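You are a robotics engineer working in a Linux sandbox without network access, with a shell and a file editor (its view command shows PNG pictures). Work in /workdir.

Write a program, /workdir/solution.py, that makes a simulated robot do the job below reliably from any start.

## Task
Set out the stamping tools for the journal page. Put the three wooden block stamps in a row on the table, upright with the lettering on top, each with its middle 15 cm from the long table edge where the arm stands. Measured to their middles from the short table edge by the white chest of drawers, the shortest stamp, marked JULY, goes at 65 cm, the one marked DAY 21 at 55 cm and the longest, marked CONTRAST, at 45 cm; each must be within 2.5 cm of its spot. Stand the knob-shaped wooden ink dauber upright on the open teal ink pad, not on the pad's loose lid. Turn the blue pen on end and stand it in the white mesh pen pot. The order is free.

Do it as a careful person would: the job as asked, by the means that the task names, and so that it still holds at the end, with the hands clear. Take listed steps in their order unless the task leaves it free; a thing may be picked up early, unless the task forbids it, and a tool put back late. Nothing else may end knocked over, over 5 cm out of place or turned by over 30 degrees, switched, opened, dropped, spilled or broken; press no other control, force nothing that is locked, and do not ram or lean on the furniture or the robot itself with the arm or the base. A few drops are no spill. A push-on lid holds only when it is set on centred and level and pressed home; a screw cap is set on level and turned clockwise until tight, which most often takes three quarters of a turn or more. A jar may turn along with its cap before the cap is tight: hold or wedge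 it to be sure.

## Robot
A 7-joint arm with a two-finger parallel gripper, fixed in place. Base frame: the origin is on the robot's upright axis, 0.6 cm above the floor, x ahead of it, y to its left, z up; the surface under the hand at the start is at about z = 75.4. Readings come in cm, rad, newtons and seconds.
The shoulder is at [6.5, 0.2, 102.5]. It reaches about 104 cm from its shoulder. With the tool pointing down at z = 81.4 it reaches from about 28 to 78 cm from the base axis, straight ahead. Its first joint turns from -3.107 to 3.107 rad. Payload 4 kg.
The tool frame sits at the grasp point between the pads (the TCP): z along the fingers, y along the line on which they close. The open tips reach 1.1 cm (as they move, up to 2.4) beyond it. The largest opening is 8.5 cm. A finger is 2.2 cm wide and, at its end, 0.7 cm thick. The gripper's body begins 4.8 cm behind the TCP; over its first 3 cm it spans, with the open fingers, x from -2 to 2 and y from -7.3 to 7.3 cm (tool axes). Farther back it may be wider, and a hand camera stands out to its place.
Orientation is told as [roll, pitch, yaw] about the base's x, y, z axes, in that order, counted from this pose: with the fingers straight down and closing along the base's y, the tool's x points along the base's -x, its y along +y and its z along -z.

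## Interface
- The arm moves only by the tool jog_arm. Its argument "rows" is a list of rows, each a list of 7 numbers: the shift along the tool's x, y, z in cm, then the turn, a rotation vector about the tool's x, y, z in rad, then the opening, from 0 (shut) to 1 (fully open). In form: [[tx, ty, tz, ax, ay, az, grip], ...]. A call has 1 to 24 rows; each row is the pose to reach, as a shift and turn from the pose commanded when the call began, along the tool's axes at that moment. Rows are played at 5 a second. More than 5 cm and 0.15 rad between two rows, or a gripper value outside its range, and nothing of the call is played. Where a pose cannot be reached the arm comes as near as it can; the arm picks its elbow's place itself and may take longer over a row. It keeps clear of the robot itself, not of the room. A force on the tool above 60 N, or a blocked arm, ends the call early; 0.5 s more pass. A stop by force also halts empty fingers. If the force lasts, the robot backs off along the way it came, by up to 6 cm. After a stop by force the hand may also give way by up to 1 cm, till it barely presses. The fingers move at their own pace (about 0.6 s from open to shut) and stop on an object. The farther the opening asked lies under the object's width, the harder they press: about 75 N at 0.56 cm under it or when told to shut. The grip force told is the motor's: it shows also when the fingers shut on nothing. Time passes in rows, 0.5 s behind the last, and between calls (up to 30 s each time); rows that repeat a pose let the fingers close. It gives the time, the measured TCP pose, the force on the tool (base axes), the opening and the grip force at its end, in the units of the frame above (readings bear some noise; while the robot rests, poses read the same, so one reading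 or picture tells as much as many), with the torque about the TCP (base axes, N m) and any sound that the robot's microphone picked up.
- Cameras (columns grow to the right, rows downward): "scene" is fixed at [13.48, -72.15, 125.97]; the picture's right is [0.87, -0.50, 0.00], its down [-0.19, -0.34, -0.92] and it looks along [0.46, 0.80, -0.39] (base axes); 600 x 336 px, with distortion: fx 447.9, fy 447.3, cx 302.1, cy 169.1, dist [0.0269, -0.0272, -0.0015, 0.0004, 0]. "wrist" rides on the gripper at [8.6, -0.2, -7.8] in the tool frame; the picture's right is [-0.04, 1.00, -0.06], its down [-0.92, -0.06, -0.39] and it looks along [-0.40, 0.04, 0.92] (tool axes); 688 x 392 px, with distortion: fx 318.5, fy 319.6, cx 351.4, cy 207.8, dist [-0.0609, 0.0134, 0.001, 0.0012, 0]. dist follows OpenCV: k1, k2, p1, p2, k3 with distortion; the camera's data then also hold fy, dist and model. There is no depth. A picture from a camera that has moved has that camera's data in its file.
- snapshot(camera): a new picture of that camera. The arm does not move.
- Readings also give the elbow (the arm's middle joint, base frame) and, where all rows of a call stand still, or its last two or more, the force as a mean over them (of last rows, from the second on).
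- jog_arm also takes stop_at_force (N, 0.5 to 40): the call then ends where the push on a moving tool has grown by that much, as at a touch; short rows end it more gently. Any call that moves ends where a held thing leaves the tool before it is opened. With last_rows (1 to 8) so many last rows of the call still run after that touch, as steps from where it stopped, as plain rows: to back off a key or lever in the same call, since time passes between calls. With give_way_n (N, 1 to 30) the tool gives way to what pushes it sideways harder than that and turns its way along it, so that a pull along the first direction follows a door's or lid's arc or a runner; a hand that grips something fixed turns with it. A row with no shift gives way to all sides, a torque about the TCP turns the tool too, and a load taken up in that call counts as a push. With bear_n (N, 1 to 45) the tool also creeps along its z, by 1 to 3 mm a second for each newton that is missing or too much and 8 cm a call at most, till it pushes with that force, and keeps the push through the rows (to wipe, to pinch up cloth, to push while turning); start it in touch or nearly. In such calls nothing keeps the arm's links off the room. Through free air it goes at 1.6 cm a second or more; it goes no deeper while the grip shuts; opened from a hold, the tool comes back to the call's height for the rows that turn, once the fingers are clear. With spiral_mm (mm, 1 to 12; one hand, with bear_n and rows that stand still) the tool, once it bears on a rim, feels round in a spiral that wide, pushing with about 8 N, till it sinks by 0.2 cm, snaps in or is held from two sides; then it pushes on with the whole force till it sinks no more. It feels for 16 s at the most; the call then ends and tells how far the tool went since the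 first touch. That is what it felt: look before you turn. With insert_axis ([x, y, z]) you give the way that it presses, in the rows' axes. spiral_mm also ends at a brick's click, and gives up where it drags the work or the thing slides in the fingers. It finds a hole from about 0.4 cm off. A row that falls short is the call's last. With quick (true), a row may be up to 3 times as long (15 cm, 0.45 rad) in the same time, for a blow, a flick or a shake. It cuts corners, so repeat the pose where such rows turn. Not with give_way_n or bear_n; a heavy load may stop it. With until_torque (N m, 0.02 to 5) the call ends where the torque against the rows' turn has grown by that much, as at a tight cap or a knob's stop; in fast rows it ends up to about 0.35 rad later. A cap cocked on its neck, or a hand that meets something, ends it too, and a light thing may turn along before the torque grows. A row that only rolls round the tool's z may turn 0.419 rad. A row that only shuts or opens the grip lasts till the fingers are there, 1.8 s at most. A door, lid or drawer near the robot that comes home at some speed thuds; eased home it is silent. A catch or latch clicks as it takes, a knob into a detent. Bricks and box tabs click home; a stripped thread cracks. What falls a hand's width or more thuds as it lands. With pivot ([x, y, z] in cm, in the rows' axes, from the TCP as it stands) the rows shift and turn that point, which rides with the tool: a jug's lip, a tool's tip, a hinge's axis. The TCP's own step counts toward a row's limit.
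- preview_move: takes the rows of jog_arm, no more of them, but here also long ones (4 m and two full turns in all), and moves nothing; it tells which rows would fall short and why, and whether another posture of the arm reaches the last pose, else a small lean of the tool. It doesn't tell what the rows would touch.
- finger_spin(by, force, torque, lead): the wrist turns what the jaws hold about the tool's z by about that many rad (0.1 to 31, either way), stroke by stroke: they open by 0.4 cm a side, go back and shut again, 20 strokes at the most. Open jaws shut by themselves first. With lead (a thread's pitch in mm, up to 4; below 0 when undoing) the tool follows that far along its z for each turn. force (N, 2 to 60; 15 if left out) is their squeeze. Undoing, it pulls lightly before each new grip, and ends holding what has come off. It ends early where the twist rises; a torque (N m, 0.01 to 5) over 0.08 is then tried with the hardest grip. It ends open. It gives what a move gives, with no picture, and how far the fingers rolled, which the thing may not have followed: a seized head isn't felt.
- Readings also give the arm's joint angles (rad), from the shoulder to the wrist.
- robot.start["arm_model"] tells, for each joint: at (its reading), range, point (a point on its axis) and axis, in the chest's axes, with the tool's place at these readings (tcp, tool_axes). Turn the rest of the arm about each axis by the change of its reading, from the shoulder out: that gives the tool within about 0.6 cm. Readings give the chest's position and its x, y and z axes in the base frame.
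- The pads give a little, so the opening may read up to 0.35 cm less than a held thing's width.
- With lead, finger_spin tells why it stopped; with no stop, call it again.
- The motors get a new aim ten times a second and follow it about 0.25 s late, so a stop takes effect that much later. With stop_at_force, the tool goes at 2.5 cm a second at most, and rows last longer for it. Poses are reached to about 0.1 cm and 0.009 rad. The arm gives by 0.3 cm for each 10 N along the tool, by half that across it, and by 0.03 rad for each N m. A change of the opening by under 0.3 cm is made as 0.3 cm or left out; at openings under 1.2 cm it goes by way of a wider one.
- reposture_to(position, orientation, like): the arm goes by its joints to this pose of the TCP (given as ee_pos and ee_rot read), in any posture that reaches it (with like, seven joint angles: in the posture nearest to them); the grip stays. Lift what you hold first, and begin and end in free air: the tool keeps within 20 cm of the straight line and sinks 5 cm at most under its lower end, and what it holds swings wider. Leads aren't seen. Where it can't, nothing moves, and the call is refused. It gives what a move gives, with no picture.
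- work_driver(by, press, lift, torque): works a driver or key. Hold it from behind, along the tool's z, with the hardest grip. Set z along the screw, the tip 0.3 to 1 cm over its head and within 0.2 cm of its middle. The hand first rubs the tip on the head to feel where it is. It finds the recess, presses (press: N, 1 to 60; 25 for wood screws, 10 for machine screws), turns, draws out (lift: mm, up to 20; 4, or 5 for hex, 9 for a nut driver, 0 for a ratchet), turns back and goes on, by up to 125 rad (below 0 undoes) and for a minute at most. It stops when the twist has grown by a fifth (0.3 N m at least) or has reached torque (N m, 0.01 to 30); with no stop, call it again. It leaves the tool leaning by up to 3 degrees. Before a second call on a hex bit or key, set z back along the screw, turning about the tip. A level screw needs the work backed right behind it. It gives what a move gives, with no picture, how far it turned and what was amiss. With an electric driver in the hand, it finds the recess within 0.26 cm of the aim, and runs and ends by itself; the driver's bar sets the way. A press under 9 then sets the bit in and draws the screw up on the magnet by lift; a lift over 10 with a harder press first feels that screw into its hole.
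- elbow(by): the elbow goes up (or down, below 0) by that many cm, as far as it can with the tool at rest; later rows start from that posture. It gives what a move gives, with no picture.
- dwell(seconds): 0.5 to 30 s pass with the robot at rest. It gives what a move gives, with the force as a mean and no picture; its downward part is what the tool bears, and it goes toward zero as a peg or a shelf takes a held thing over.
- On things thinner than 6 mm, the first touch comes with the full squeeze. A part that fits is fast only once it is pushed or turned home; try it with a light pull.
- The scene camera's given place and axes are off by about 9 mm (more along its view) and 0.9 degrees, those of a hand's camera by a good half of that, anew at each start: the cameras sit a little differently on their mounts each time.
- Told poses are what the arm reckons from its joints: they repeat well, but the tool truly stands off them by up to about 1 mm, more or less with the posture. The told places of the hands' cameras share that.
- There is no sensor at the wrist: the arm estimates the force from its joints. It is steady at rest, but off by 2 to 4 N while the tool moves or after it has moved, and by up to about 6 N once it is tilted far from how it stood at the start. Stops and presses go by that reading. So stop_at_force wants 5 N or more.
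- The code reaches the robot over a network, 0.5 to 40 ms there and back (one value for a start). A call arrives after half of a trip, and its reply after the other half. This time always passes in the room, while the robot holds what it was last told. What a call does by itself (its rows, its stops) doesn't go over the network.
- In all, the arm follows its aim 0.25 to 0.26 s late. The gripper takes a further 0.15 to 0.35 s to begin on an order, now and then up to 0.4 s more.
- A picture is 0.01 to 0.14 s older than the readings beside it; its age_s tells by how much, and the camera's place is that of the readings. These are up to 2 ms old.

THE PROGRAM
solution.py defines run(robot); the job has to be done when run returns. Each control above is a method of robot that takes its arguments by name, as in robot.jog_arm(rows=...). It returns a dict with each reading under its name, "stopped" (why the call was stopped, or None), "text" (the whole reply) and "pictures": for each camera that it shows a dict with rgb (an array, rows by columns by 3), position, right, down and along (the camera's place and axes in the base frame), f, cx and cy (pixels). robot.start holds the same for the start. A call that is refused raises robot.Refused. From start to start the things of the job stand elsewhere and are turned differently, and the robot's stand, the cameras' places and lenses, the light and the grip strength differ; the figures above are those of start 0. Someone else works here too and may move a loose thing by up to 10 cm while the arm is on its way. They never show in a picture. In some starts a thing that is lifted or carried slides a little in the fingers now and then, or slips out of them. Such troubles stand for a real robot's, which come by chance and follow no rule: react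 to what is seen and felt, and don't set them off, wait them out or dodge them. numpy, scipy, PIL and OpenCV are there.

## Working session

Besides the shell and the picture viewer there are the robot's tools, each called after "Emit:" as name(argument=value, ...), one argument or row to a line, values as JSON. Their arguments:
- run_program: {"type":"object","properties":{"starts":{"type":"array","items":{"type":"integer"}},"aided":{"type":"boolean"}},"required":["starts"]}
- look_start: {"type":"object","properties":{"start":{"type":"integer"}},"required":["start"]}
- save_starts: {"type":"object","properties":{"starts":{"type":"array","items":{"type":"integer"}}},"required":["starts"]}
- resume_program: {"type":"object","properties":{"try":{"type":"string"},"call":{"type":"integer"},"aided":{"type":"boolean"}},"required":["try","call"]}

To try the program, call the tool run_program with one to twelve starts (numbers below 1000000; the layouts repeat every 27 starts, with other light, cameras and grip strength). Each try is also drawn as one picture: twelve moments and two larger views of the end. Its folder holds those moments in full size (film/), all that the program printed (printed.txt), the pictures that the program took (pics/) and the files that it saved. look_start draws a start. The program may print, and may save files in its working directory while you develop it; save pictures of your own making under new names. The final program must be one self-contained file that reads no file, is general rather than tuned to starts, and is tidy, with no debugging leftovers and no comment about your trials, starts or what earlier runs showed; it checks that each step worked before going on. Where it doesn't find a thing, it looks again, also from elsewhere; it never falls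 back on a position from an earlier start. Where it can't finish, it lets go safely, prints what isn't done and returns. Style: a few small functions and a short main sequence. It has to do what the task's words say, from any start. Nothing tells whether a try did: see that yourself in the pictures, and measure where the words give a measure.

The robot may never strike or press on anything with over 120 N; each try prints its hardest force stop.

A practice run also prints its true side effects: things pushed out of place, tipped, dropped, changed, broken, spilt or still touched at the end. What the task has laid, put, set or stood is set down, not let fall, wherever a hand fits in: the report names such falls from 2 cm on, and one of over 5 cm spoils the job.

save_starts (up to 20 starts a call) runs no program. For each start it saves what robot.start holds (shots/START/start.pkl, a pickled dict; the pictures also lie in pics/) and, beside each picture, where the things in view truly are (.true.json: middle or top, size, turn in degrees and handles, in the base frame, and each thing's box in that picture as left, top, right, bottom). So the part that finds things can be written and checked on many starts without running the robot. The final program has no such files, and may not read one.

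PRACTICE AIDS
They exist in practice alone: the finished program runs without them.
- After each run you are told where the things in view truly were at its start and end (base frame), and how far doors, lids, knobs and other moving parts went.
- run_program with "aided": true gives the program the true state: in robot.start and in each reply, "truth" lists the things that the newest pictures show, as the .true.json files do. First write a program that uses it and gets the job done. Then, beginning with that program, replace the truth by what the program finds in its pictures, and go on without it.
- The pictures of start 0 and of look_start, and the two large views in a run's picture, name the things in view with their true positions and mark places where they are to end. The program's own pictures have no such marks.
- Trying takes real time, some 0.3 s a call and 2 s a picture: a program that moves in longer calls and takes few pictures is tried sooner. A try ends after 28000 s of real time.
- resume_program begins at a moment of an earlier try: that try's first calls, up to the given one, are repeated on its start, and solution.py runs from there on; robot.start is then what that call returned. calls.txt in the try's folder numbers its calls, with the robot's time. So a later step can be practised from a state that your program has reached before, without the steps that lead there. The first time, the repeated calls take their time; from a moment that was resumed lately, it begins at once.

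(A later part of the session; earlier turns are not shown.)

View /tmp/a.png

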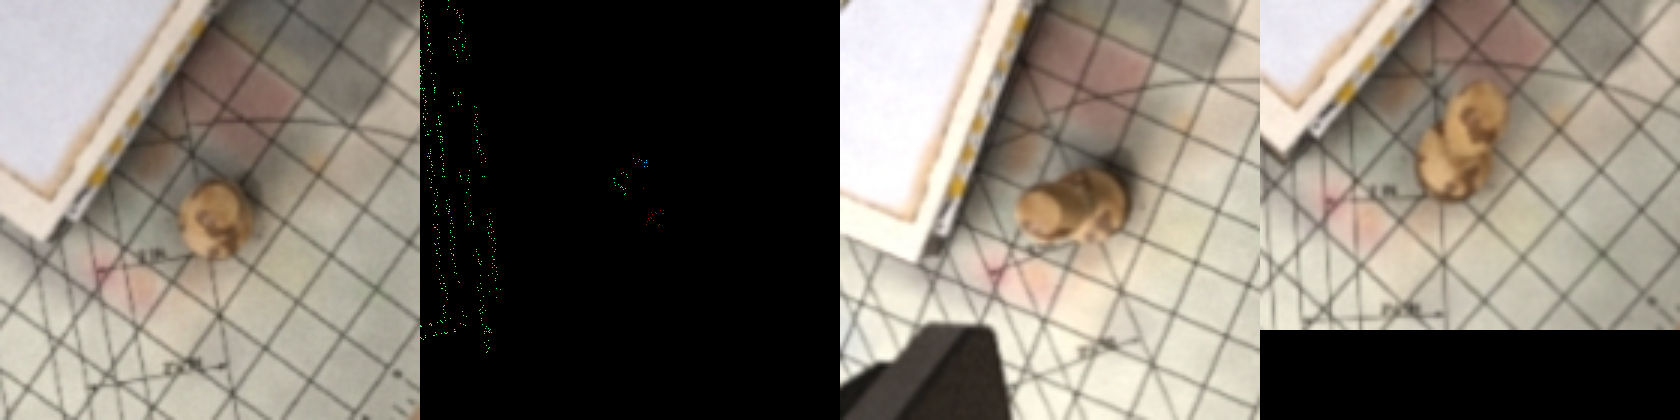

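View /tmp/b.png

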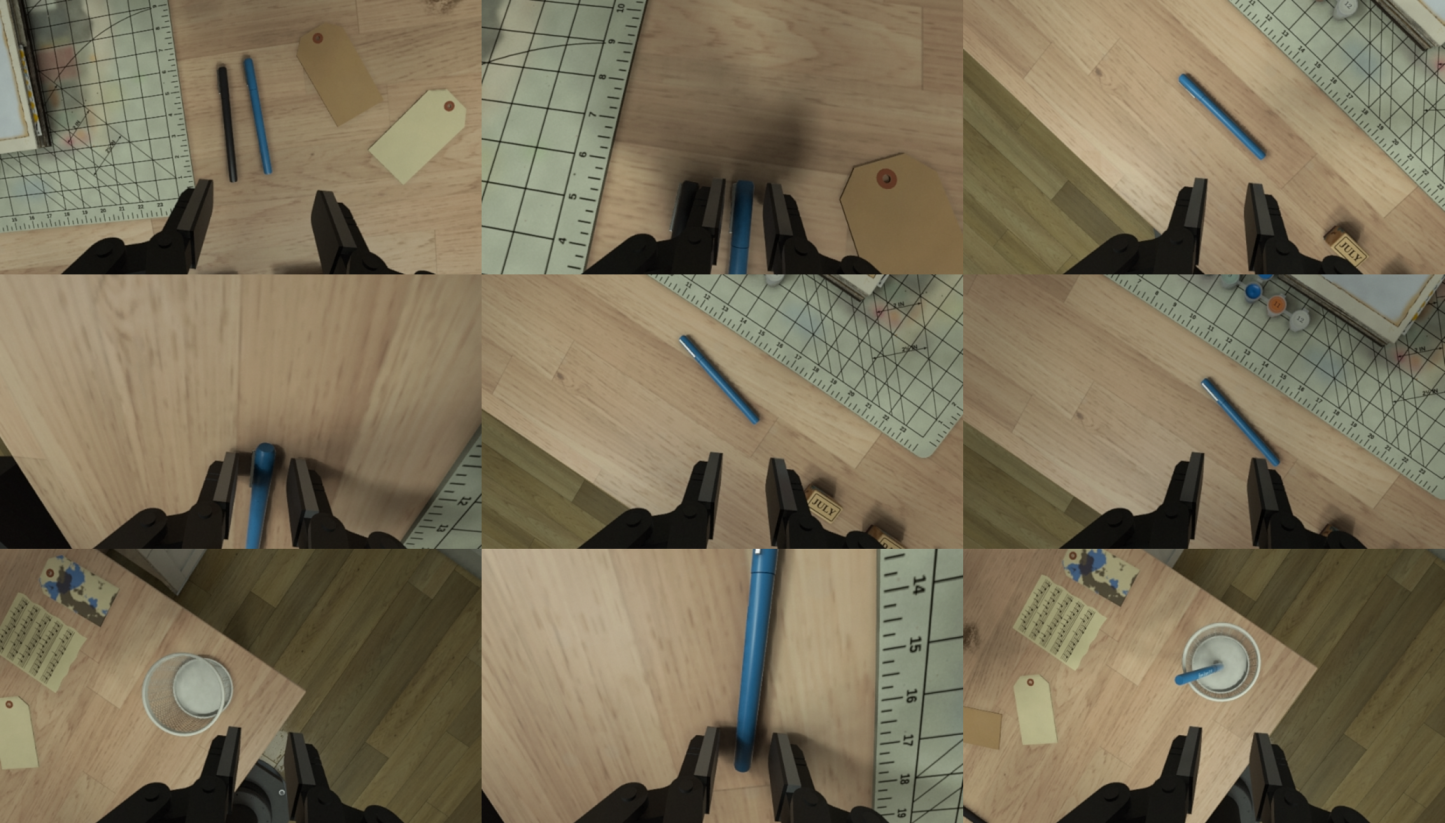

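```bash
cd /workdir && wc -l src/*.py && cat src/10_head.py src/30_view.py src/40_find.py
```

```text
   59 src/10_head.py
  206 src/20_arm.py
  187 src/30_view.py
  318 src/40_find.py
  153 src/50_table.py
  163 src/60_move.py
   51 src/70_main.py
 1137 total
"""Set out the stamping tools: stamps in a row, dauber on the ink pad, blue pen in the pot.

The hand's camera surveys the table from many places, which gives depth by parallax. Each thing is
then looked at closely, moved with guarded motions and looked at again, until it is seen in place.

Lengths are in cm and angles in rad. x and y are the base frame's; z counts from the table top.
"""
from collections import namedtuple
from contextlib import suppress
from functools import lru_cache
from itertools import combinations, product

import cv2
import numpy as np
from scipy import ndimage
from scipy.optimize import least_squares
from scipy.spatial import cKDTree
from scipy.spatial.transform import Rotation

UP, FLAT, QUARTER = np.array([0.0, 0.0, 1.0]), np.array([1.0, 1.0, 0.0]), np.pi / 2

# The job.
JOBS = ("JULY", "DAY 21", "CONTRAST", "dauber", "pen")
HOMES = {"dauber": "pad", "pen": "pot"}
FROM_LONG_EDGE, FROM_SHORT_EDGE = 15.0, {"JULY": 65.0, "DAY 21": 55.0, "CONTRAST": 45.0}
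TOLERANCE = 1.3
ROUNDS, MOVES_PER_ROUND = 5, 5

# The robot.
ROUGH_TABLE_Z = 76.0  # Only until the table top has been felt.
SHOULDER = np.array([6.0, 0.0, 102.5])
UPPER_ARM, FOREARM, HAND = 42.1, 31.4, 31.0
FINGERS_DOWN = np.diag([-1.0, 1.0, -1.0])
FULL_OPENING, TOUCH_FORCE = 8.5, 7.0
GIVE = 0.03  # cm for each newton along the tool.
SURVEY_ARCS = ((30, -1.1, 0.8), (48, 0.75, -1.25), (65, -1.2, 0.65), (80, 0.55, -0.55))  # Radius, from, to.
LOOK_OFFSETS = ((-4, -5, 0), (3.5, -7, 0), (4.5, 5, 0), (-3, 7, 0), (0, 0, 0))

# The things.
EDGE_ROUNDING = 0.35  # The table's flat top ends so much short of its edge.
TALL = 10.3  # No thing of the job stands higher to begin with.
STAMP_SIZES = {"JULY": (4.0, 2.4, 2.4), "DAY 21": (5.0, 2.4, 2.4), "CONTRAST": (5.8, 2.2, 2.4)}
DAUBER_PROFILE = np.array([(0, 1.55), (1.3, 1.6), (1.55, 0.7), (2.3, 0.48), (3.4, 0.72), (4.6, 1.08),
                           (5.3, 1.15), (6.1, 0.95), (6.55, 0.45)])  # Height and radius.
DAUBER_HEIGHT, DAUBER_FOOT, KNOB_HEIGHT, KNOB_WIDTH = 6.6, 3.2, 5.3, 2.35
DAUBER_SLOPES = (-0.09, -0.35, 0.15, 0.38)  # When it lies flat, or with an end propped up.
PEN_LENGTH, PEN_WIDTH, CAP_LENGTH = 13.3, 0.95, 3.5
POT_SIZE, POT_FLOOR = np.array([7.9, 7.9, 9.7]), 0.45
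PAD_SIZE = np.array([5.9, 5.9, 1.65])  # The felt alone.

# heading: the way that the hand's camera side faces; lean: of the fingers, from down to the heading.
Pose = namedtuple("Pose", "tcp heading lean roll", defaults=[0.0])
# size: along the yaw, across it and in height, as the thing lies; top: the way its own top points.
Thing = namedtuple("Thing", "name centre yaw size top")
Plan = namedtuple("Plan", "pick place width opening placed")


class Setback(Exception):
    """A step did not work; the text says why."""


# ---------------------------------------------------------------- pictures and depth

def on_demand(method):
    """A map of a view that is worked out when needed; to spare memory, only the last few are kept."""
    return property(lru_cache(maxsize=5)(method))


class View:
    """An undistorted picture of the hand's camera, with the maps that the searches use."""

    def __init__(self, picture, table_z, mount, fingers):
        self.told_eye = np.array(picture["position"], float)
        self.told_axes = np.array([picture[key] for key in ("right", "down", "along")], float).T
        self.lens = np.array([[picture["f"], 0, picture["cx"]],
                              [0, picture.get("fy", picture["f"]), picture["cy"]], [0, 0, 1]])
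        self.locate(table_z, mount)
        dist, raw = np.array(picture.get("dist", np.zeros(5)), float), np.float32(picture["rgb"])
        rgb = cv2.undistort(raw, self.lens, dist)
        inside = cv2.undistort(np.ones_like(raw[..., 0]), self.lens, dist) > 0.99
        self.free = cv2.erode(np.uint8(inside), np.ones((9, 9)), borderValue=0)
        for corners in fingers:
            hull = cv2.convexHull(np.int32(self.pixels(corners)))
            cv2.fillConvexPoly(self.free, hull, 0)
            cv2.polylines(self.free, [hull], True, 0, 20 if mount.any() else 50)
        self.packed = np.int16(1000 * np.log(cv2.GaussianBlur(rgb, (0, 0), 0.9) / np.median(rgb) + 0.1))

    @on_demand
    def tone(self):
        return self.packed / np.float32(1000)

    @on_demand
    def detail(self):
        return self.tone - cv2.GaussianBlur(self.tone, (0, 0), 2.8)

    @on_demand
    def blue(self):
        return np.float32(self.tone[..., 2] - self.tone[..., 0] > 0.33) * self.free

    @on_demand
    def red(self):
        redness = self.tone @ np.float32([1, -2, 1])
        return redness - np.median(redness)

    @on_demand
    def contrast(self):
        return np.linalg.norm(np.dstack(self.gradients()), axis=2)

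    @on_demand
    def slant(self):
        """Cosine and sine of twice the angle of the edges, fading where they are weak."""
        dx, dy = self.gradients()
        xx, yy, xy = (np.einsum("ijk,ijk->ij", *pair) for pair in ((dx, dx), (dy, dy), (dx, dy)))
        return np.dstack([yy - xx, -2 * xy]) / (xx + yy + 0.025 ** 2)[..., None]

    def gradients(self):
        return [cv2.Sobel(self.tone, -1, *order) / 8 for order in ((1, 0), (0, 1))]

    def edge_pixels(self):
        edges = cv2.Canny(*(np.int16(1000 * slope) for slope in self.gradients()), 16, 24, L2gradient=True)
        strong = self.contrast > 0.45 * cv2.dilate(self.contrast, np.ones((9, 9)))
        return np.argwhere(edges * strong * self.free)[:30000, ::-1]

    def locate(self, table_z, mount):
        self.eye = self.told_eye - table_z * UP + self.told_axes @ mount[:3]
        self.axes = self.told_axes @ Rotation.from_rotvec(mount[3:]).as_matrix()

    def pixels(self, points):
        seen = (points - np.float32(self.eye)) @ np.float32(self.axes @ self.lens.T)
        return seen[..., :2] / np.maximum(seen[..., 2:], 0.1)

    def rays(self, pixels):
        return np.c_[pixels, np.ones(len(pixels))] @ np.linalg.inv(self.lens).T @ self.axes.T

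    def points(self, pixels, height):
        rays = self.rays(pixels)
        return self.eye + rays * ((height - self.eye[2]) / rays[:, 2])[:, None]

    def homography(self, height):
        return self.lens @ self.axes.T @ np.c_[np.eye(3)[:, :2], height * UP - self.eye]

    def at(self, layer, points):
        """The named map's channels where the points show; NaN where they don't."""
        pixels = self.pixels(points).reshape(-1, 2)
        count = len(pixels)
        pixels = np.resize(np.float32(pixels), (count // 1000 + 1, np.clip(count, 1, 1000), 2))
        values = np.float32(cv2.remap(getattr(self, layer), pixels, None, cv2.INTER_LINEAR))
        values[cv2.remap(self.free, pixels, None, cv2.INTER_NEAREST) == 0] = np.nan
        values = values.reshape(pixels.size // 2, -1)
        return values[:count].reshape(*points.shape[:-1], values.shape[1])

    def shows(self, points):
        return self.at("free", points)[..., 0] > 0


def mean_seen(values, axis=0, least=1):
    """The mean of the values that are not NaN; it fades where fewer than `least` are left."""
    values = np.asarray(values)
    return np.nansum(values, axis) / np.maximum(np.isfinite(values).sum(axis), least)


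def nearest_views(views, point, count=4):
    return sorted((view for view in views if view.shows(point)), key=lambda view: apart(view.eye, point))[:count]


def table_matches(a, b, half=16, search=14, cell=0.18):
    """Pairs of table points, as reckoned from views a and b, that show the same patch."""
    middle = np.mean([view.points(view.lens[None, :2, 2], 0.0)[0] for view in (a, b)], axis=0)
    points, wide = sheet(middle, 36, cell), half + search
    first, second = (view.at("detail", points).sum(2) for view in (a, b))
    for i, j in product(range(wide, len(points) - wide, 28), repeat=2):
        patch = first[i - half:i + half + 1, j - half:j + half + 1]
        area = second[i - wide:i + wide + 1, j - wide:j + wide + 1]
        if np.isfinite(patch.sum() + area.sum()):
            match = cv2.matchTemplate(area, patch, cv2.TM_CCOEFF_NORMED)
            _, best, _, (x, y) = cv2.minMaxLoc(cv2.resize(match, None, None, 5, 5, cv2.INTER_CUBIC))
            if best > 0.6:
                yield points[i, j], points[i, j] + cell * np.r_[(np.array([y, x]) - 2) / 5 - search, 0]


def fit_mount(views, table_z):
    """The shift and turn of the camera on its bracket that make the views agree on the table."""
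    sights = [[(view.told_eye - table_z * UP, view.told_axes, (point - view.eye) @ view.axes)
               for view, point in zip(pair, match)]
              for pair in combinations(views, 2) if apart(pair[0].eye, pair[1].eye) < 42
              for match in table_matches(*pair)]
    if len(sights) < 30:
        raise Setback("the pictures show too little of the table")
    eyes, axes, rays = (np.array([[one[k] for one in two] for two in sights]) for k in range(3))

    def gaps(mount):
        starts = eyes + axes @ mount[:3]
        ways = np.einsum("nkij,nkj->nki", axes @ Rotation.from_rotvec(mount[3:]).as_matrix(), rays)
        hits = starts[..., :2] - ways[..., :2] * starts[..., 2:] / ways[..., 2:]
        return (hits[:, 0] - hits[:, 1]).ravel()
    rough = least_squares(gaps, np.zeros(6), loss="cauchy", f_scale=0.5).x
    return least_squares(gaps, rough, loss="cauchy", f_scale=0.08).x


def raised_edges(view, others):
    """Points of this view's edges that the other views put above the table."""
    pixels = view.edge_pixels()
    sources = [np.where(other.free[..., None] > 0, other.detail, np.float32(99)) for other in others]

    def agreement(pixels, heights):
        patches = np.float32(pixels[:, None] + grid(*[np.arange(-3, 4, 1.5)] * 2))
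        own = cv2.remap(view.detail, patches, None, cv2.INTER_LINEAR)
        power = np.einsum("nij,nij->n", own, own) + 0.007
        scores = np.zeros((len(heights), len(others), len(pixels)), np.float32)
        for (i, height), (k, other) in product(enumerate(heights), enumerate(others)):
            warp = other.homography(height) @ np.linalg.inv(view.homography(height))
            seen = cv2.remap(sources[k], cv2.perspectiveTransform(patches, warp), None, cv2.INTER_LINEAR)
            scores[i, k] = 2 * np.einsum("nij,nij->n", own, seen) / (power + np.einsum("nij,nij->n", seen, seen))
        return -np.sort(-scores.clip(0), axis=1)

    if len(pixels):
        pixels = pixels[agreement(pixels, (-0.2, 0.0, 0.15, 0.3))[:, :2].mean(1).max(0) < 0.9]
    if not len(pixels):
        return np.zeros((0, 3))
    pixels = pixels[::1 + len(pixels) // 7000]
    above, base = view.eye[2], max(np.linalg.norm(other.eye - view.eye) for other in others)
    heights = above - 1 / np.arange(1 / (above + 0.6), 1 / (above - 15), 1.4 / (base * view.lens[0, 0]))
    scores = agreement(pixels, heights)
    best = (scores[:, :2].mean(1) + 0.15 * scores[:, 2:].sum(1) + 0.08 * (heights < 0.5)[:, None]).argmax(0)
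    good = (scores[best, :2, np.arange(len(pixels))].mean(1) > 0.72) & (heights[best] > 0.8)
    return view.points(pixels[good], heights[best[good]])


def raised_points(views):
    """Points above the table on which at least two views agree."""
    parts = [raised_edges(view, sorted(views, key=lambda other: apart(other.eye, view.eye))[1:5])
             for view in views]
    points = np.vstack([part[cKDTree(np.vstack(parts[:i] + parts[i + 1:])).query(part)[0] < 0.25]
                        for i, part in enumerate(parts)])
    return points[cKDTree(points).query(points, [8])[0][:, 0] < 0.5]


def likeness(views, points):
    """How alike all the views that show each point show it; about 0 for a point in thin air."""
    total, power, count = 0, 0, 0
    for view in views:
        patches = view.at("detail", np.float32(points[:, None, None] + sheet(0, 0.2, 0.2))).reshape(-1, 27)
        shown = np.isfinite(patches).all(1)
        patches = np.nan_to_num(patches / np.sqrt((patches ** 2).sum(1, keepdims=True) + 0.02))
        total, power, count = total + patches, power + (patches ** 2).sum(1), count + shown
    return ((total ** 2).sum(1) - power) / np.maximum(count * (count - 1), 1)


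# ---------------------------------------------------------------- finding things

def table_edge(views, origin, angles, offsets, stretch):
    """The angle of the inward normal and the offset along it of the clearest edge at table height."""
    for _ in range(2):
        scores = []
        for angle in angles:
            line = origin + offsets[:, None, None] * level(angle) + stretch[:, None] * level(angle + QUARTER)
            bands = line + np.array([-0.35, 0.35, 1.05])[:, None, None, None] * level(angle)
            jumps = np.linalg.norm(np.diff([view.at("tone", bands) for view in views], axis=1), axis=-1)
            clear = np.minimum(jumps[:, 0], 0.5) - np.minimum(jumps[:, 1], 0.5)
            scores.append(ndimage.uniform_filter1d(mean_seen(clear, least=2).mean(1), 3))
        i, j = np.unravel_index(np.argmax(scores), np.shape(scores))
        angle, offset = angles[i], offsets[j]
        angles, offsets = angle + np.linspace(-0.012, 0.012, 13), offset + np.linspace(-1, 1, 15)
    if np.max(scores) < 0.08:
        raise Setback("an edge of the table is not to be seen")
    return angle, offset - EDGE_ROUNDING


def table_corner(views):
    """The corner between the arm's long edge and the drawers' short edge, and the table's yaw."""
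    yaw, ahead = table_edge(views, np.zeros(3), np.arange(-0.3, 0.3, 0.01),
                            np.arange(8, 40, 0.3), np.arange(-40, 41, 2.5))
    on_edge = ahead * level(yaw)
    angle, aside = table_edge(views, on_edge, yaw + QUARTER + np.array([-0.008, 0, 0.008]),
                              np.arange(-85, -15, 0.3), np.arange(-55, -2, 2.0))
    return on_edge + aside * level(angle), yaw


def trace(corners, spacing=0.35):
    """Short strokes, as starts and ends, round a closed polygon."""
    points = np.vstack([np.linspace(a, b, 1 + int(np.linalg.norm(b - a) / spacing), endpoint=False)
                        for a, b in zip(corners, np.roll(corners, -1, axis=0))])
    return np.stack([points, np.roll(points, -1, axis=0)])


def ring(radius, height):
    return trace(radius * level(np.arange(24) * np.pi / 12) + height * UP, 0.6)


def rectangle(length, width, height):
    return trace(np.array([(1, 1, 1), (-1, 1, 1), (-1, -1, 1), (1, -1, 1)]) * [length / 2, width / 2, height])


def outline(thing):
    """The strokes that bound a thing as seen from above, about its centre and at no yaw."""
    length, width, height = thing.size
    if thing.name != "dauber":
        return rectangle(length - 0.1, width - 0.15, height / 2)
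    if upright(thing):
        return np.hstack([ring(width / 2, 1.2 - height / 2), ring(KNOB_WIDTH / 2, KNOB_HEIGHT - height / 2)])
    along, radius = DAUBER_PROFILE.T - [[length / 2], [0]]
    side = np.c_[along * apart(thing.top, 0), radius, along * thing.top[2]]
    return trace(np.vstack([side, side[::-1] * [1, -1, 1]]), 0.45)


def on_edge(view, strokes):
    """How well each stroke runs along an edge of the picture, from -1 to 1."""
    dx, dy = np.moveaxis(view.pixels(strokes[1]) - view.pixels(strokes[0]), -1, 0)
    slant = view.at("slant", strokes.mean(0))
    return (slant[..., 0] * (dx * dx - dy * dy) + slant[..., 1] * 2 * dx * dy) / (dx * dx + dy * dy + 1e-9)


def support(views, strokes, placings):
    """How well the strokes run along edges at each placing (x, y, z, yaw)."""
    turns = np.float32(spin(-placings[:, 3:]))
    placed = np.float32(strokes[:, None]) @ turns + np.float32(placings[:, None, :3])
    return mean_seen([on_edge(view, placed) for view in views], (0, 2), strokes.shape[1] * len(views) / 3)


def align(views, thing, reach, yaws=(0.0,)):
    """How well the thing's outline can be made to fit the views, and the thing shifted and turned so."""
    strokes, shifts = outline(thing), np.arange(-reach, reach + 0.1, 0.25)
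    placings = np.r_[thing.centre, thing.yaw] + grid(shifts, shifts, [0.0], yaws)
    best = placings[support(views[:3], strokes[:, ::2], placings).argmax()]
    for scale in (1, 1, 0.6, 0.4, 0.2):
        placings = best + scale * grid(*[(0, -1, 1)] * 4) * [0.1, 0.1, 0.2, 0.05]
        scores = support(views, strokes, placings)
        best = placings[scores.argmax()]
    return scores.max(), thing._replace(centre=best[:3], yaw=best[3])


def solidity(thing, cloud):
    """The share of the raised points over a stamp or the dauber that lie on its surface."""
    margin = 0.1 if thing.name == "dauber" else 1.0
    points = cloud[within(thing, cloud, margin) & (cloud[:, 2] > thing.centre[2] - 0.6)] - thing.centre
    if thing.name == "dauber":
        along = points @ thing.top
        section = np.c_[along + DAUBER_HEIGHT / 2, np.linalg.norm(points - np.outer(along, thing.top), axis=1)]
        gaps = cKDTree(trace(np.vstack([DAUBER_PROFILE, DAUBER_PROFILE[::-1] * [1, -1]]), 0.1)[0]).query(section)[0]
    else:
        gaps = abs((abs(points @ spin(thing.yaw)) - thing.size / 2).max(1))
    return (gaps < 0.3).sum() / (len(points) + 10)


def rubber_side(views, stamp):
    """How plainly the red rubber of a tipped stamp shows beside its grey foam, and where it faces."""
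    def redness(points):
        points = points * stamp.size / 2 @ spin(stamp.yaw).T + stamp.centre
        return mean_seen([view.at("red", points)[:, 0] for view in views])

    def stripe(turn):
        across = grid(np.arange(0.5, 1.2, 0.07), np.linspace(-0.75, 0.75, 9), [0.9]) @ spin(turn).T
        profile = redness(across).reshape(-1, 9)
        return np.percentile(profile[4:] - profile[:-4], 30, axis=1).max()
    face = np.percentile(redness(grid(*[np.linspace(-0.6, 0.6, 7)] * 2, [1.0])), 25)
    if face > 0.15:
        return face, UP
    turn = max((QUARTER, -QUARTER) if stamp.size[0] > stamp.size[2] else np.arange(4) * QUARTER, key=stripe)
    return stripe(turn), level(stamp.yaw + turn)


def clumps(points):
    """The middles of groups of points that lie close together at about one height."""
    while len(points):
        middle = points[points[:, 2].argmax()]
        for _ in range(5):
            near = np.linalg.norm((points - middle) / [3.3, 3.3, 1.0], axis=1) < 1
            middle = points[near].mean(0)
        if near.sum() >= 15:
            yield np.r_[middle[:2], np.median(points[near, 2])]
        points = points[~near]


def lettering(name, cell):
    """A stamp's top face, its word in a frame, drawn in tenths of a mm with y running down the rows."""
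    middle = 50 * np.array(STAMP_SIZES[name][:2])
    word = cv2.putText(np.zeros((150, 700), np.uint8), name, (19, 99), cv2.FONT_HERSHEY_COMPLEX, 3, 255, 6)
    word = word[:, ndimage.maximum_filter1d(word.max(0), 12) > 0]  # Close up the gaps.
    x, y, wide, high = cv2.boundingRect(word)
    scale = np.array([1.44, -1.18]) * middle[0] / wide
    shift = middle - scale * [x + wide / 2, y + high / 2]
    ink = cv2.warpAffine(word, np.c_[np.diag(scale), shift], np.int32(2 * middle))
    cv2.rectangle(ink, (31, 31), np.int32(2 * middle) - 31, 255, 6)
    ink = cv2.GaussianBlur(np.float32(ink), (0, 0), 12)[20:-20, 20:-20]
    return -cv2.resize(ink, None, None, 0.01 / cell, 0.01 / cell)


def read_stamp(views, middle, reach=4.8, cell=0.08):
    """The upright stamp whose lettering shows best round this point, and how well it does."""
    photo = mean_seen([view.at("tone", sheet(middle, reach, cell)).mean(2).T for view in views])
    photo = cv2.GaussianBlur(np.float32(photo), (0, 0), 0.8)
    photo -= cv2.GaussianBlur(cv2.dilate(photo, np.ones((11, 11))), (0, 0), 3)  # Even out glare.
    drawings, hub, guesses = {name: lettering(name, cell) for name in STAMP_SIZES}, reach / cell, []
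    for degrees in range(0, 360, 4):
        turned = cv2.warpAffine(photo, cv2.getRotationMatrix2D((hub, hub), degrees, 1), photo.shape)
        for name, drawing in drawings.items():
            _, score, _, corner = cv2.minMaxLoc(cv2.matchTemplate(turned[26:-26], drawing, cv2.TM_CCOEFF_NORMED))
            size, yaw = np.array(STAMP_SIZES[name]), np.radians(degrees)
            shift = cell * (corner + (np.array(drawing.shape[::-1]) - 1) / 2 - [hub, hub - 26])
            guesses.append((score, Thing(name, middle + spin(yaw) @ np.r_[shift, -size[2] / 2], yaw, size, UP)))
    return max(guesses, key=lambda guess: guess[0])


def tipped_stamps(views, middle, name):
    """The stamp, on its back, side or end with its highest face at this point, and its outline's fit."""
    for size, highest_floor in ((np.array(STAMP_SIZES[name]), 3.2), (np.array(STAMP_SIZES[name][::-1]), 0.7)):
        if -0.5 < middle[2] - size[2] < highest_floor:
            stamp = Thing(name, middle - size[2] / 2 * UP, 0.0, size, UP)
            fit, fitted = align(views, stamp, 1.5, np.arange(16) * np.pi / 16)
            stamp = fitted._replace(centre=fitted.centre * FLAT + stamp.centre * UP)
            plainly, rubber = rubber_side(views, stamp)
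            if plainly > 0.1:
                yield fit, stamp._replace(top=-rubber)


def daubers(views, middle):
    """The dauber as it might stand or lie at this point, and its outline's fit, less for an unlikely slope."""
    if 4.5 < middle[2] < 8.9:
        size = np.array([DAUBER_FOOT, DAUBER_FOOT, DAUBER_HEIGHT])
        for floor in (0.15, max(0.9, middle[2] - 6.1)):
            yield align(views, Thing("dauber", middle * FLAT + (floor + size[2] / 2) * UP, 0.0, size, UP), 1.25)
    if middle[2] < 6:
        size, centre = np.array([DAUBER_HEIGHT, DAUBER_FOOT, 2.7]), middle * FLAT + max(1.55, middle[2] - 1) * UP
        tops = [np.array([np.cos(slope), 0, np.sin(slope)]) for slope in DAUBER_SLOPES]
        _, lying = align(views, Thing("dauber", centre, 0.0, size, tops[0]), 3.0, np.arange(28) * np.pi / 14)
        for top in tops:
            fit, dauber = align(views, lying._replace(top=top), 0.5)
            yield fit * (1 - 0.35 * abs(top - tops[0])[2]), dauber._replace(top=spin(dauber.yaw) @ top)


def wood_coloured(views, dauber):
    axis = dauber.centre + np.outer(np.linspace(-2.5, 2.5, 9), dauber.top)
    red, _, blue = mean_seen([view.at("tone", axis) for view in views], (0, 1))
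    return red - blue > 0.3


def wooden_guesses(views, cloud, middle, wanted):
    """The wooden things that a clump might be, each with a confidence; over 1 is convincing."""
    if 2.0 < middle[2] < 5.6:
        fit, stamp = read_stamp(views, middle)
        if fit > 0.68 and fit * solidity(stamp, cloud) * align(views, stamp, 0.25)[0] > 0.39:
            yield 2 + fit, stamp
            return
    for name in set(wanted) & set(STAMP_SIZES):
        for fit, stamp in tipped_stamps(views, middle, name):
            yield fit * solidity(stamp, cloud) / 0.47, stamp
    for fit, dauber in daubers(views, middle) if "dauber" in wanted else ():
        if wood_coloured(views, dauber):
            solid = solidity(dauber, cloud)
            yield fit * (solid ** 0.5 / 0.23 if upright(dauber) else solid / 0.32), dauber


def find_wooden(views, cloud, wanted):
    """The stamps and the dauber that show in the views."""
    guesses, found = [], []
    for middle in clumps(cloud):
        near = nearest_views(views, middle)
        if len(near) > 1 and apart(near[0].eye, middle) < 0.55 * near[0].eye[2]:
            guesses += wooden_guesses(near, cloud, middle, wanted)
    for confidence, thing in sorted(guesses, key=lambda guess: -guess[0]):
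        new = all(thing.name != other.name and apart(thing.centre, other.centre) > 2 for other in found)
        if new and confidence > 1:
            found.append(thing)
    return found


def blue_shapes(view, height):
    """The middle, yaw, length and width of each blue shape in the view, taken to lie at this height."""
    mask = cv2.morphologyEx(np.uint8(view.blue), cv2.MORPH_CLOSE, np.ones((5, 5)))
    for contour in cv2.findContours(mask, cv2.RETR_EXTERNAL, cv2.CHAIN_APPROX_NONE)[0]:
        middle, sides, degrees = cv2.minAreaRect(np.float32(view.points(contour[:, 0], height)[:, :2]))
        yield np.r_[middle, height], np.radians(degrees) + QUARTER * (sides[1] > sides[0]), max(sides), min(sides)


def tealness(views, pad):
    """How much more teal a pad's middle is than its rim: about 0 for the felt, -0.8 for the lid's label."""
    squares = [rectangle(side, side, pad.size[2] / 2)[0] @ spin(pad.yaw).T for side in pad.size[0] + [-1.3, 1]]
    felt, rim = (np.nanmedian([view.at("tone", pad.centre + square) for view in views], (0, 1)) for square in squares)
    return (felt - rim) @ [-2, 0, 1]


def find_pad(views):
    """The open ink pad, by its square of teal felt."""
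    guesses = [(-0.38, None)]
    for middle, yaw, length, width in (shape for view in views for shape in blue_shapes(view, PAD_SIZE[2])):
        if 5 < width and length < 9.5 and len(near := nearest_views(views, middle)) > 1:
            fit, pad = align(near, Thing("pad", middle - PAD_SIZE[2] / 2 * UP, yaw, PAD_SIZE, UP), 1.0)
            if fit > 0.7:
                guesses.append((tealness(near, pad), pad))
    return max(guesses, key=lambda guess: guess[0])[1]


def find_pot(cloud):
    """The pen pot, by the ring of points along its rim."""
    points, rim = cloud[abs(cloud[:, 2] - POT_SIZE[2]) < 0.6] * FLAT, ring(POT_SIZE[0] / 2, 0.0)[0]
    if len(points) < 30:
        return None
    centres = (points[::1 + len(points) // 100, None] + rim).reshape(-1, 3)
    covered = np.exp(-(cKDTree(points).query(centres[:, None] + rim)[0] / 0.3) ** 2).mean(1)
    if covered.max() < 0.27:
        return None
    return Thing("pot", centres[covered.argmax()] + POT_SIZE[2] / 2 * UP, 0.0, POT_SIZE, UP)


def pen_sightings(views):
    """Both ends of each slim blue thing of the pen's length, as told by two views at a time."""
    shapes = [(view.eye, middle + np.outer([-0.5, 0.5], length * level(yaw)))
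              for view in views for middle, yaw, length, width in blue_shapes(view, 0.0)
              if length > 10 and 0.04 < width / length < 0.16]
    for (eye_a, a), (eye_b, b) in combinations(shapes, 2):
        b = b if (a[1] - a[0]) @ (b[1] - b[0]) > 0 else b[::-1]
        slope_a, slope_b = (eye_a - a) / eye_a[2], (eye_b - b) / eye_b[2]
        heights = (((b - a) * (slope_a - slope_b)).sum(1) / ((slope_a - slope_b) ** 2).sum(1))[:, None]
        a, b = a + heights * slope_a, b + heights * slope_b
        if apart(a, b).max() < 0.4 and abs(np.linalg.norm(a[1] - a[0]) - PEN_LENGTH) < 0.9 and heights.min() > -1:
            yield (a + b) / 2


def find_lying_pen(views):
    """The blue pen, with its cap as its top: the cap is thicker and ends at a dark seam."""
    def capness(way):
        strip = grid(np.arange(3.6, 6, 0.2), np.arange(-0.9, 0.9, 0.05)) @ [way, np.cross(UP, way)] + centre
        seam = np.outer(PEN_LENGTH / 2 - CAP_LENGTH + np.arange(-0.3, 0.3, 0.04), way) + centre + 0.4 * UP
        shade = mean_seen([view.at("detail", seam)[:, 2] for view in views])
        return mean_seen([view.at("blue", strip) for view in views], None) + np.median(shade) - shade.min()
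    ends = np.array([pair for pair in pen_sightings(views) if apart(*pair) > 0.7 * PEN_LENGTH])
    if not len(ends):
        return None
    alike = apart(ends.mean(1)[:, None], ends.mean(1)) < 1
    ends = ends[alike[alike.sum(1).argmax()]]
    ends = np.median([pair if apart(pair[0], ends[0, 0]) < 4 else pair[::-1] for pair in ends], axis=0)
    ends[:, 2] = np.where(ends[:, 2] < 1.1, PEN_WIDTH / 2, ends[:, 2] - 0.15)
    centre, way = ends.mean(0), (ends[1] - ends[0]) / np.linalg.norm(ends[1] - ends[0])
    top = max(way, -way, key=capness)
    return Thing("pen", centre, np.arctan2(top[1], top[0]), np.array([PEN_LENGTH, PEN_WIDTH, PEN_WIDTH]), top)


def find_potted_pen(views, pot):
    """The blue pen, if the views agree on something blue that stands out over the pot's rim."""
    points = np.array([sheet(pot.centre * FLAT + height * UP, POT_SIZE[0] / 2 + 0.8, 0.15)
                       for height in np.arange(POT_SIZE[2] + 1, PEN_LENGTH, 0.5)])
    if mean_seen([view.at("blue", points) for view in nearest_views(views, pot.centre, 5)], least=3).max() < 0.75:
        return None
    size = np.array([PEN_WIDTH, PEN_WIDTH, PEN_LENGTH])
    return Thing("pen", pot.centre * FLAT + (POT_FLOOR + PEN_LENGTH / 2) * UP, 0.0, size, UP)


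def find_things(views, cloud, wanted):
    """The wanted things that show in the views, by name."""
    pot = find_pot(cloud)
    found = [pot, find_pad(views), find_lying_pen(views) or (pot and find_potted_pen(views, pot))]
    if set(wanted) - {"pot", "pad", "pen"}:
        found += find_wooden(views, cloud, wanted)
    return {thing.name: thing for thing in found if thing and thing.name in wanted}


def still_there(view, thing):
    """Whether one more view, from close by, shows the thing where it was."""
    if thing.name == "pen":
        from_cap_end = np.array([-0.7, 1.0, 1.5])
        blue = view.at("blue", thing.centre + np.outer(PEN_LENGTH / 2 + from_cap_end, thing.top))[:, 0]
        return not (abs(blue - (from_cap_end < 0)) > 0.5).any()
    fit = align([view], thing, 0.25)[0]
    return (fit > 0.28 and wood_coloured([view], thing)) if thing.name == "dauber" else fit > 0.45
```

```bash
cd /workdir && cat src/50_table.py src/70_main.py
```

```text
# ---------------------------------------------------------------- the table as the arm knows it

class Relief:
    """A height map of obstacles, grown by a margin; tall ones, which may be glass, by more."""
    CELL, ORIGIN, SHAPE = 0.25, np.array([-20, -100]), np.array([600, 800])

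    def __init__(self, points, margin):
        heights = np.zeros(self.SHAPE, np.float32)
        np.maximum.at(heights, self.cells(points), points[:, 2])
        self.heights = heights
        for taller, more in ((0, 0), (4, 0.7), (TALL, 3.5)):
            disc = cv2.getStructuringElement(cv2.MORPH_ELLIPSE, [1 + 2 * round((margin + more) / self.CELL)] * 2)
            self.heights = np.maximum(self.heights, cv2.dilate(heights * (heights > taller), disc))

    def cells(self, points):
        return tuple(np.int32((points[:, :2] - self.ORIGIN) / self.CELL).clip(0, self.SHAPE - 1).T)

    def overlap(self, points, floor=0.0):
        """How deep the points reach into the obstacles or under the floor; below 0 if they are clear."""
        return (np.maximum(self.heights[self.cells(points)], floor) - points[:, 2]).max()


class Table:
    """The table's corner, the points that rise above it and the things among them."""

    def __init__(self, arm):
        self.arm, self.cloud, self.things = arm, np.zeros((0, 3)), {}
        self.snags, self.doubts = [], []  # Poses that did not work; spots that a thing seemed to have left.
        self.overview = self.survey(40)
        self.chart()
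        self.feel_height()
        self.chart()

    def survey(self, height):
        self.arm.untwist()
        views = []
        for radius, first, last in SURVEY_ARCS:
            for k, turn in enumerate(np.linspace(first, last, 1 + round(3 * radius * abs(last - first) / height))):
                pose = self.arm.viewpoint(SHOULDER + (radius + 3 * (-1) ** k) * level(turn), height, turn)
                if pose and self.travel(pose):
                    views.append(self.arm.view())
        return views

    def chart(self):
        """Work everything out from the overview, for the table's height as it is known so far."""
        self.arm.mount = fit_mount(self.overview, self.arm.table_z)
        for view in self.overview:
            view.locate(self.arm.table_z, self.arm.mount)
        self.corner, self.yaw = table_corner(self.overview)
        self.cloud, self.things = np.zeros((0, 3)), {}
        self.take_in(self.overview, [*JOBS, *HOMES.values()])

    def feel_height(self):
        """Touch a bare spot with the shut fingertips."""
        arm, spot = self.arm, self.bare_spot(self.goal("DAY 21"))
        touching = Pose(spot + tip_reach(0) * UP, bearing(spot), 0.0)
        arm.jaws(0)
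        hovering = self.travel(raised(touching, 16)) and not arm.sink(raised(touching, 3), 0.5)
        if not (hovering and arm.sink(raised(touching, -3), 0.2)):
            raise Setback("the table top is not where it should be")
        arm.table_z += arm.tcp[2] - tip_reach(0) + GIVE * arm.state["ft_force"][2]
        arm.follow([raised(touching, 10)])
        arm.jaws(FULL_OPENING)

    def goal(self, name):
        """The point on which the named thing is to stand."""
        if name in FROM_SHORT_EDGE:
            return self.corner + spin(self.yaw) @ [FROM_LONG_EDGE, FROM_SHORT_EDGE[name], 0]
        home = self.things.get(HOMES[name]) or self.find(HOMES[name])
        return home.centre * FLAT + (POT_FLOOR if name == "pen" else PAD_SIZE[2]) * UP

    def inside(self, points, margin):
        """Which points lie over the table, at least the margin from its near edges."""
        return ((points - self.corner) @ spin(self.yaw))[..., :2].min(-1) > margin

    def obstacles(self, but=None):
        """Points on all that stands on the table but the named thing."""
        cloud = self.cloud[~within(self.things[but], self.cloud, 0.5)] if but in self.things else self.cloud
        return np.vstack([cloud, *(body(thing) for name, thing in self.things.items() if name != but)])

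    def bare_spot(self, near, but=None):
        """A spot of bare wood, in easy reach and with room round it."""
        def cost(spot):
            squares = np.array([sheet(spot, 4, 0.2), sheet(spot, 7, 0.35)])
            marks = [mean_seen(np.ceil(view.at("contrast", squares) - 0.06), None)
                     for view in nearest_views(self.overview, spot, 2)]
            return 500 * min(marks, default=1) + 6 * max(0, 14 - room.query(spot)[0]) + 0.3 * apart(spot, near)
        radii, turns = grid(np.arange(42, 59, 2), np.arange(-0.7, 0.8, 0.05)).T
        spots, room = SHOULDER * FLAT + radii[:, None] * level(turns), cKDTree(self.obstacles(but) * FLAT)
        return min(spots[self.inside(spots, 10)], key=cost)

    def route(self, start, goal, relief, load=None):
        """Poses from over the start to over the goal that keep the hand, and its load, clear."""
        points, floor = hand_points(self.arm.asked), 7.0
        if load is not None:
            points, floor = np.vstack([hand_points(KNOB_WIDTH), load]), PEN_WIDTH
        poses = arc(start, goal, 3.5 if load is None else 1.9)
        heights = [pose.tcp[2] + max(0, 2 + relief.overlap(points @ tool_axes(pose).T + pose.tcp, floor))
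                   for pose in poses]
        heights = np.r_[ndimage.maximum_filter1d(heights, 3), heights[-1]]
        return [raised(pose, height - pose.tcp[2]) for pose, height in zip([*poses, goal], heights)]

    def travel(self, goal):
        """Take the empty hand to the goal, or safely over it; False if it did not get there."""
        relief = Relief(self.obstacles(), 2.0)
        for again in (False, True):
            if again or self.arm.twisted:
                self.arm.untwist()
            if self.arm.follow(self.route(self.arm.pose, goal, relief)):
                return True
        return False

    def take_in(self, views, wanted):
        """Bring what is known up to date from new views; gives the wanted things that they show."""
        if len(views) < 3:
            return {}
        cloud = raised_points(views)
        if len(self.cloud):
            shown = sum(view.shows(self.cloud) for view in views)
            self.cloud = self.cloud[(shown < 5) | (self.cloud[:, 2] > TALL)]
        real = (likeness(self.overview, cloud) > 0.15) | (likeness(views, cloud) > 0.65)
        self.cloud = np.vstack([self.cloud, cloud[real]])
        found = find_things(views, cloud, wanted)
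        self.things.update(found)
        return found

    def look(self, spot, name):
        """Look closely at a spot from several sides; gives the named thing if it shows."""
        heading, height = bearing(spot), 27 + spot[2]
        poses = [self.arm.viewpoint(spot + spin(heading) @ offset, height, heading) for offset in LOOK_OFFSETS]
        views = [self.arm.view() for pose in poses if pose and self.travel(pose)]
        return self.take_in(views, [name, *HOMES.values()]).get(name)

    def places_to_look(self, name):
        """Where the thing was last, then round about there, then wherever a new survey shows it."""
        if name in self.things:
            last = self.things[name].centre
            around = last + 12 * level(bearing(last) + np.array([0, 3, 1, 2, 4, 5]) * np.pi / 3)
            yield from (last, *around[self.inside(around, 0) & (apart(around, SHOULDER) < 92)], last)
        if name in self.take_in(self.survey(32), [name]):
            yield self.things[name].centre

    def find(self, name):
        """The thing as it is now, seen from right above it."""
        for spot in self.places_to_look(name):
            thing = self.look(spot, name)
            if thing and apart(thing.centre, spot) > 5:
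                thing = self.look(thing.centre, name)
            if thing:
                return thing
        raise Setback(f"the {name} is not to be found")


# ---------------------------------------------------------------- the job

def in_place(table, thing):
    goal = table.goal(thing.name) + thing.size[2] / 2 * UP
    return upright(thing) and apart(thing.centre, goal) < TOLERANCE and abs(thing.centre - goal)[2] < 0.8


def settle(table, name):
    """Move the thing until it is seen in its place; True if it was there to begin with."""
    for moves in range(MOVES_PER_ROUND):
        thing = table.find(name)
        if in_place(table, thing):
            return moves == 0
        if name in HOMES:
            table.find(HOMES[name])
        plan = plan_move(table, thing, table.goal(name))
        try:
            move(table, thing, plan)
        except Setback as setback:
            print(f"{name}: {setback}; looking again")
    raise Setback("it would not go to its place")


def set_out(table, undone):
    """Go round the things until a whole round needs no move; `undone` tells what is left and why."""
    for _ in range(ROUNDS):
        quiet = True
        for name in JOBS:
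            try:
                quiet &= settle(table, name)
                undone.pop(name, None)
            except Setback as setback:
                quiet &= undone.get(name) == str(setback)
                undone[name] = str(setback)
        if quiet:
            return


def run(robot):
    arm, undone = Arm(robot), dict.fromkeys(JOBS, "its turn did not come")
    for _ in range(3):
        try:
            set_out(Table(arm), undone)
            break
        except (Setback, robot.Refused) as trouble:
            print(f"Stopped: {trouble}")
            let_go(arm)
    arm.untwist()
    print("\n".join(f"Not done: {name}, as {why}" for name, why in undone.items()) or "All is set out.")
```

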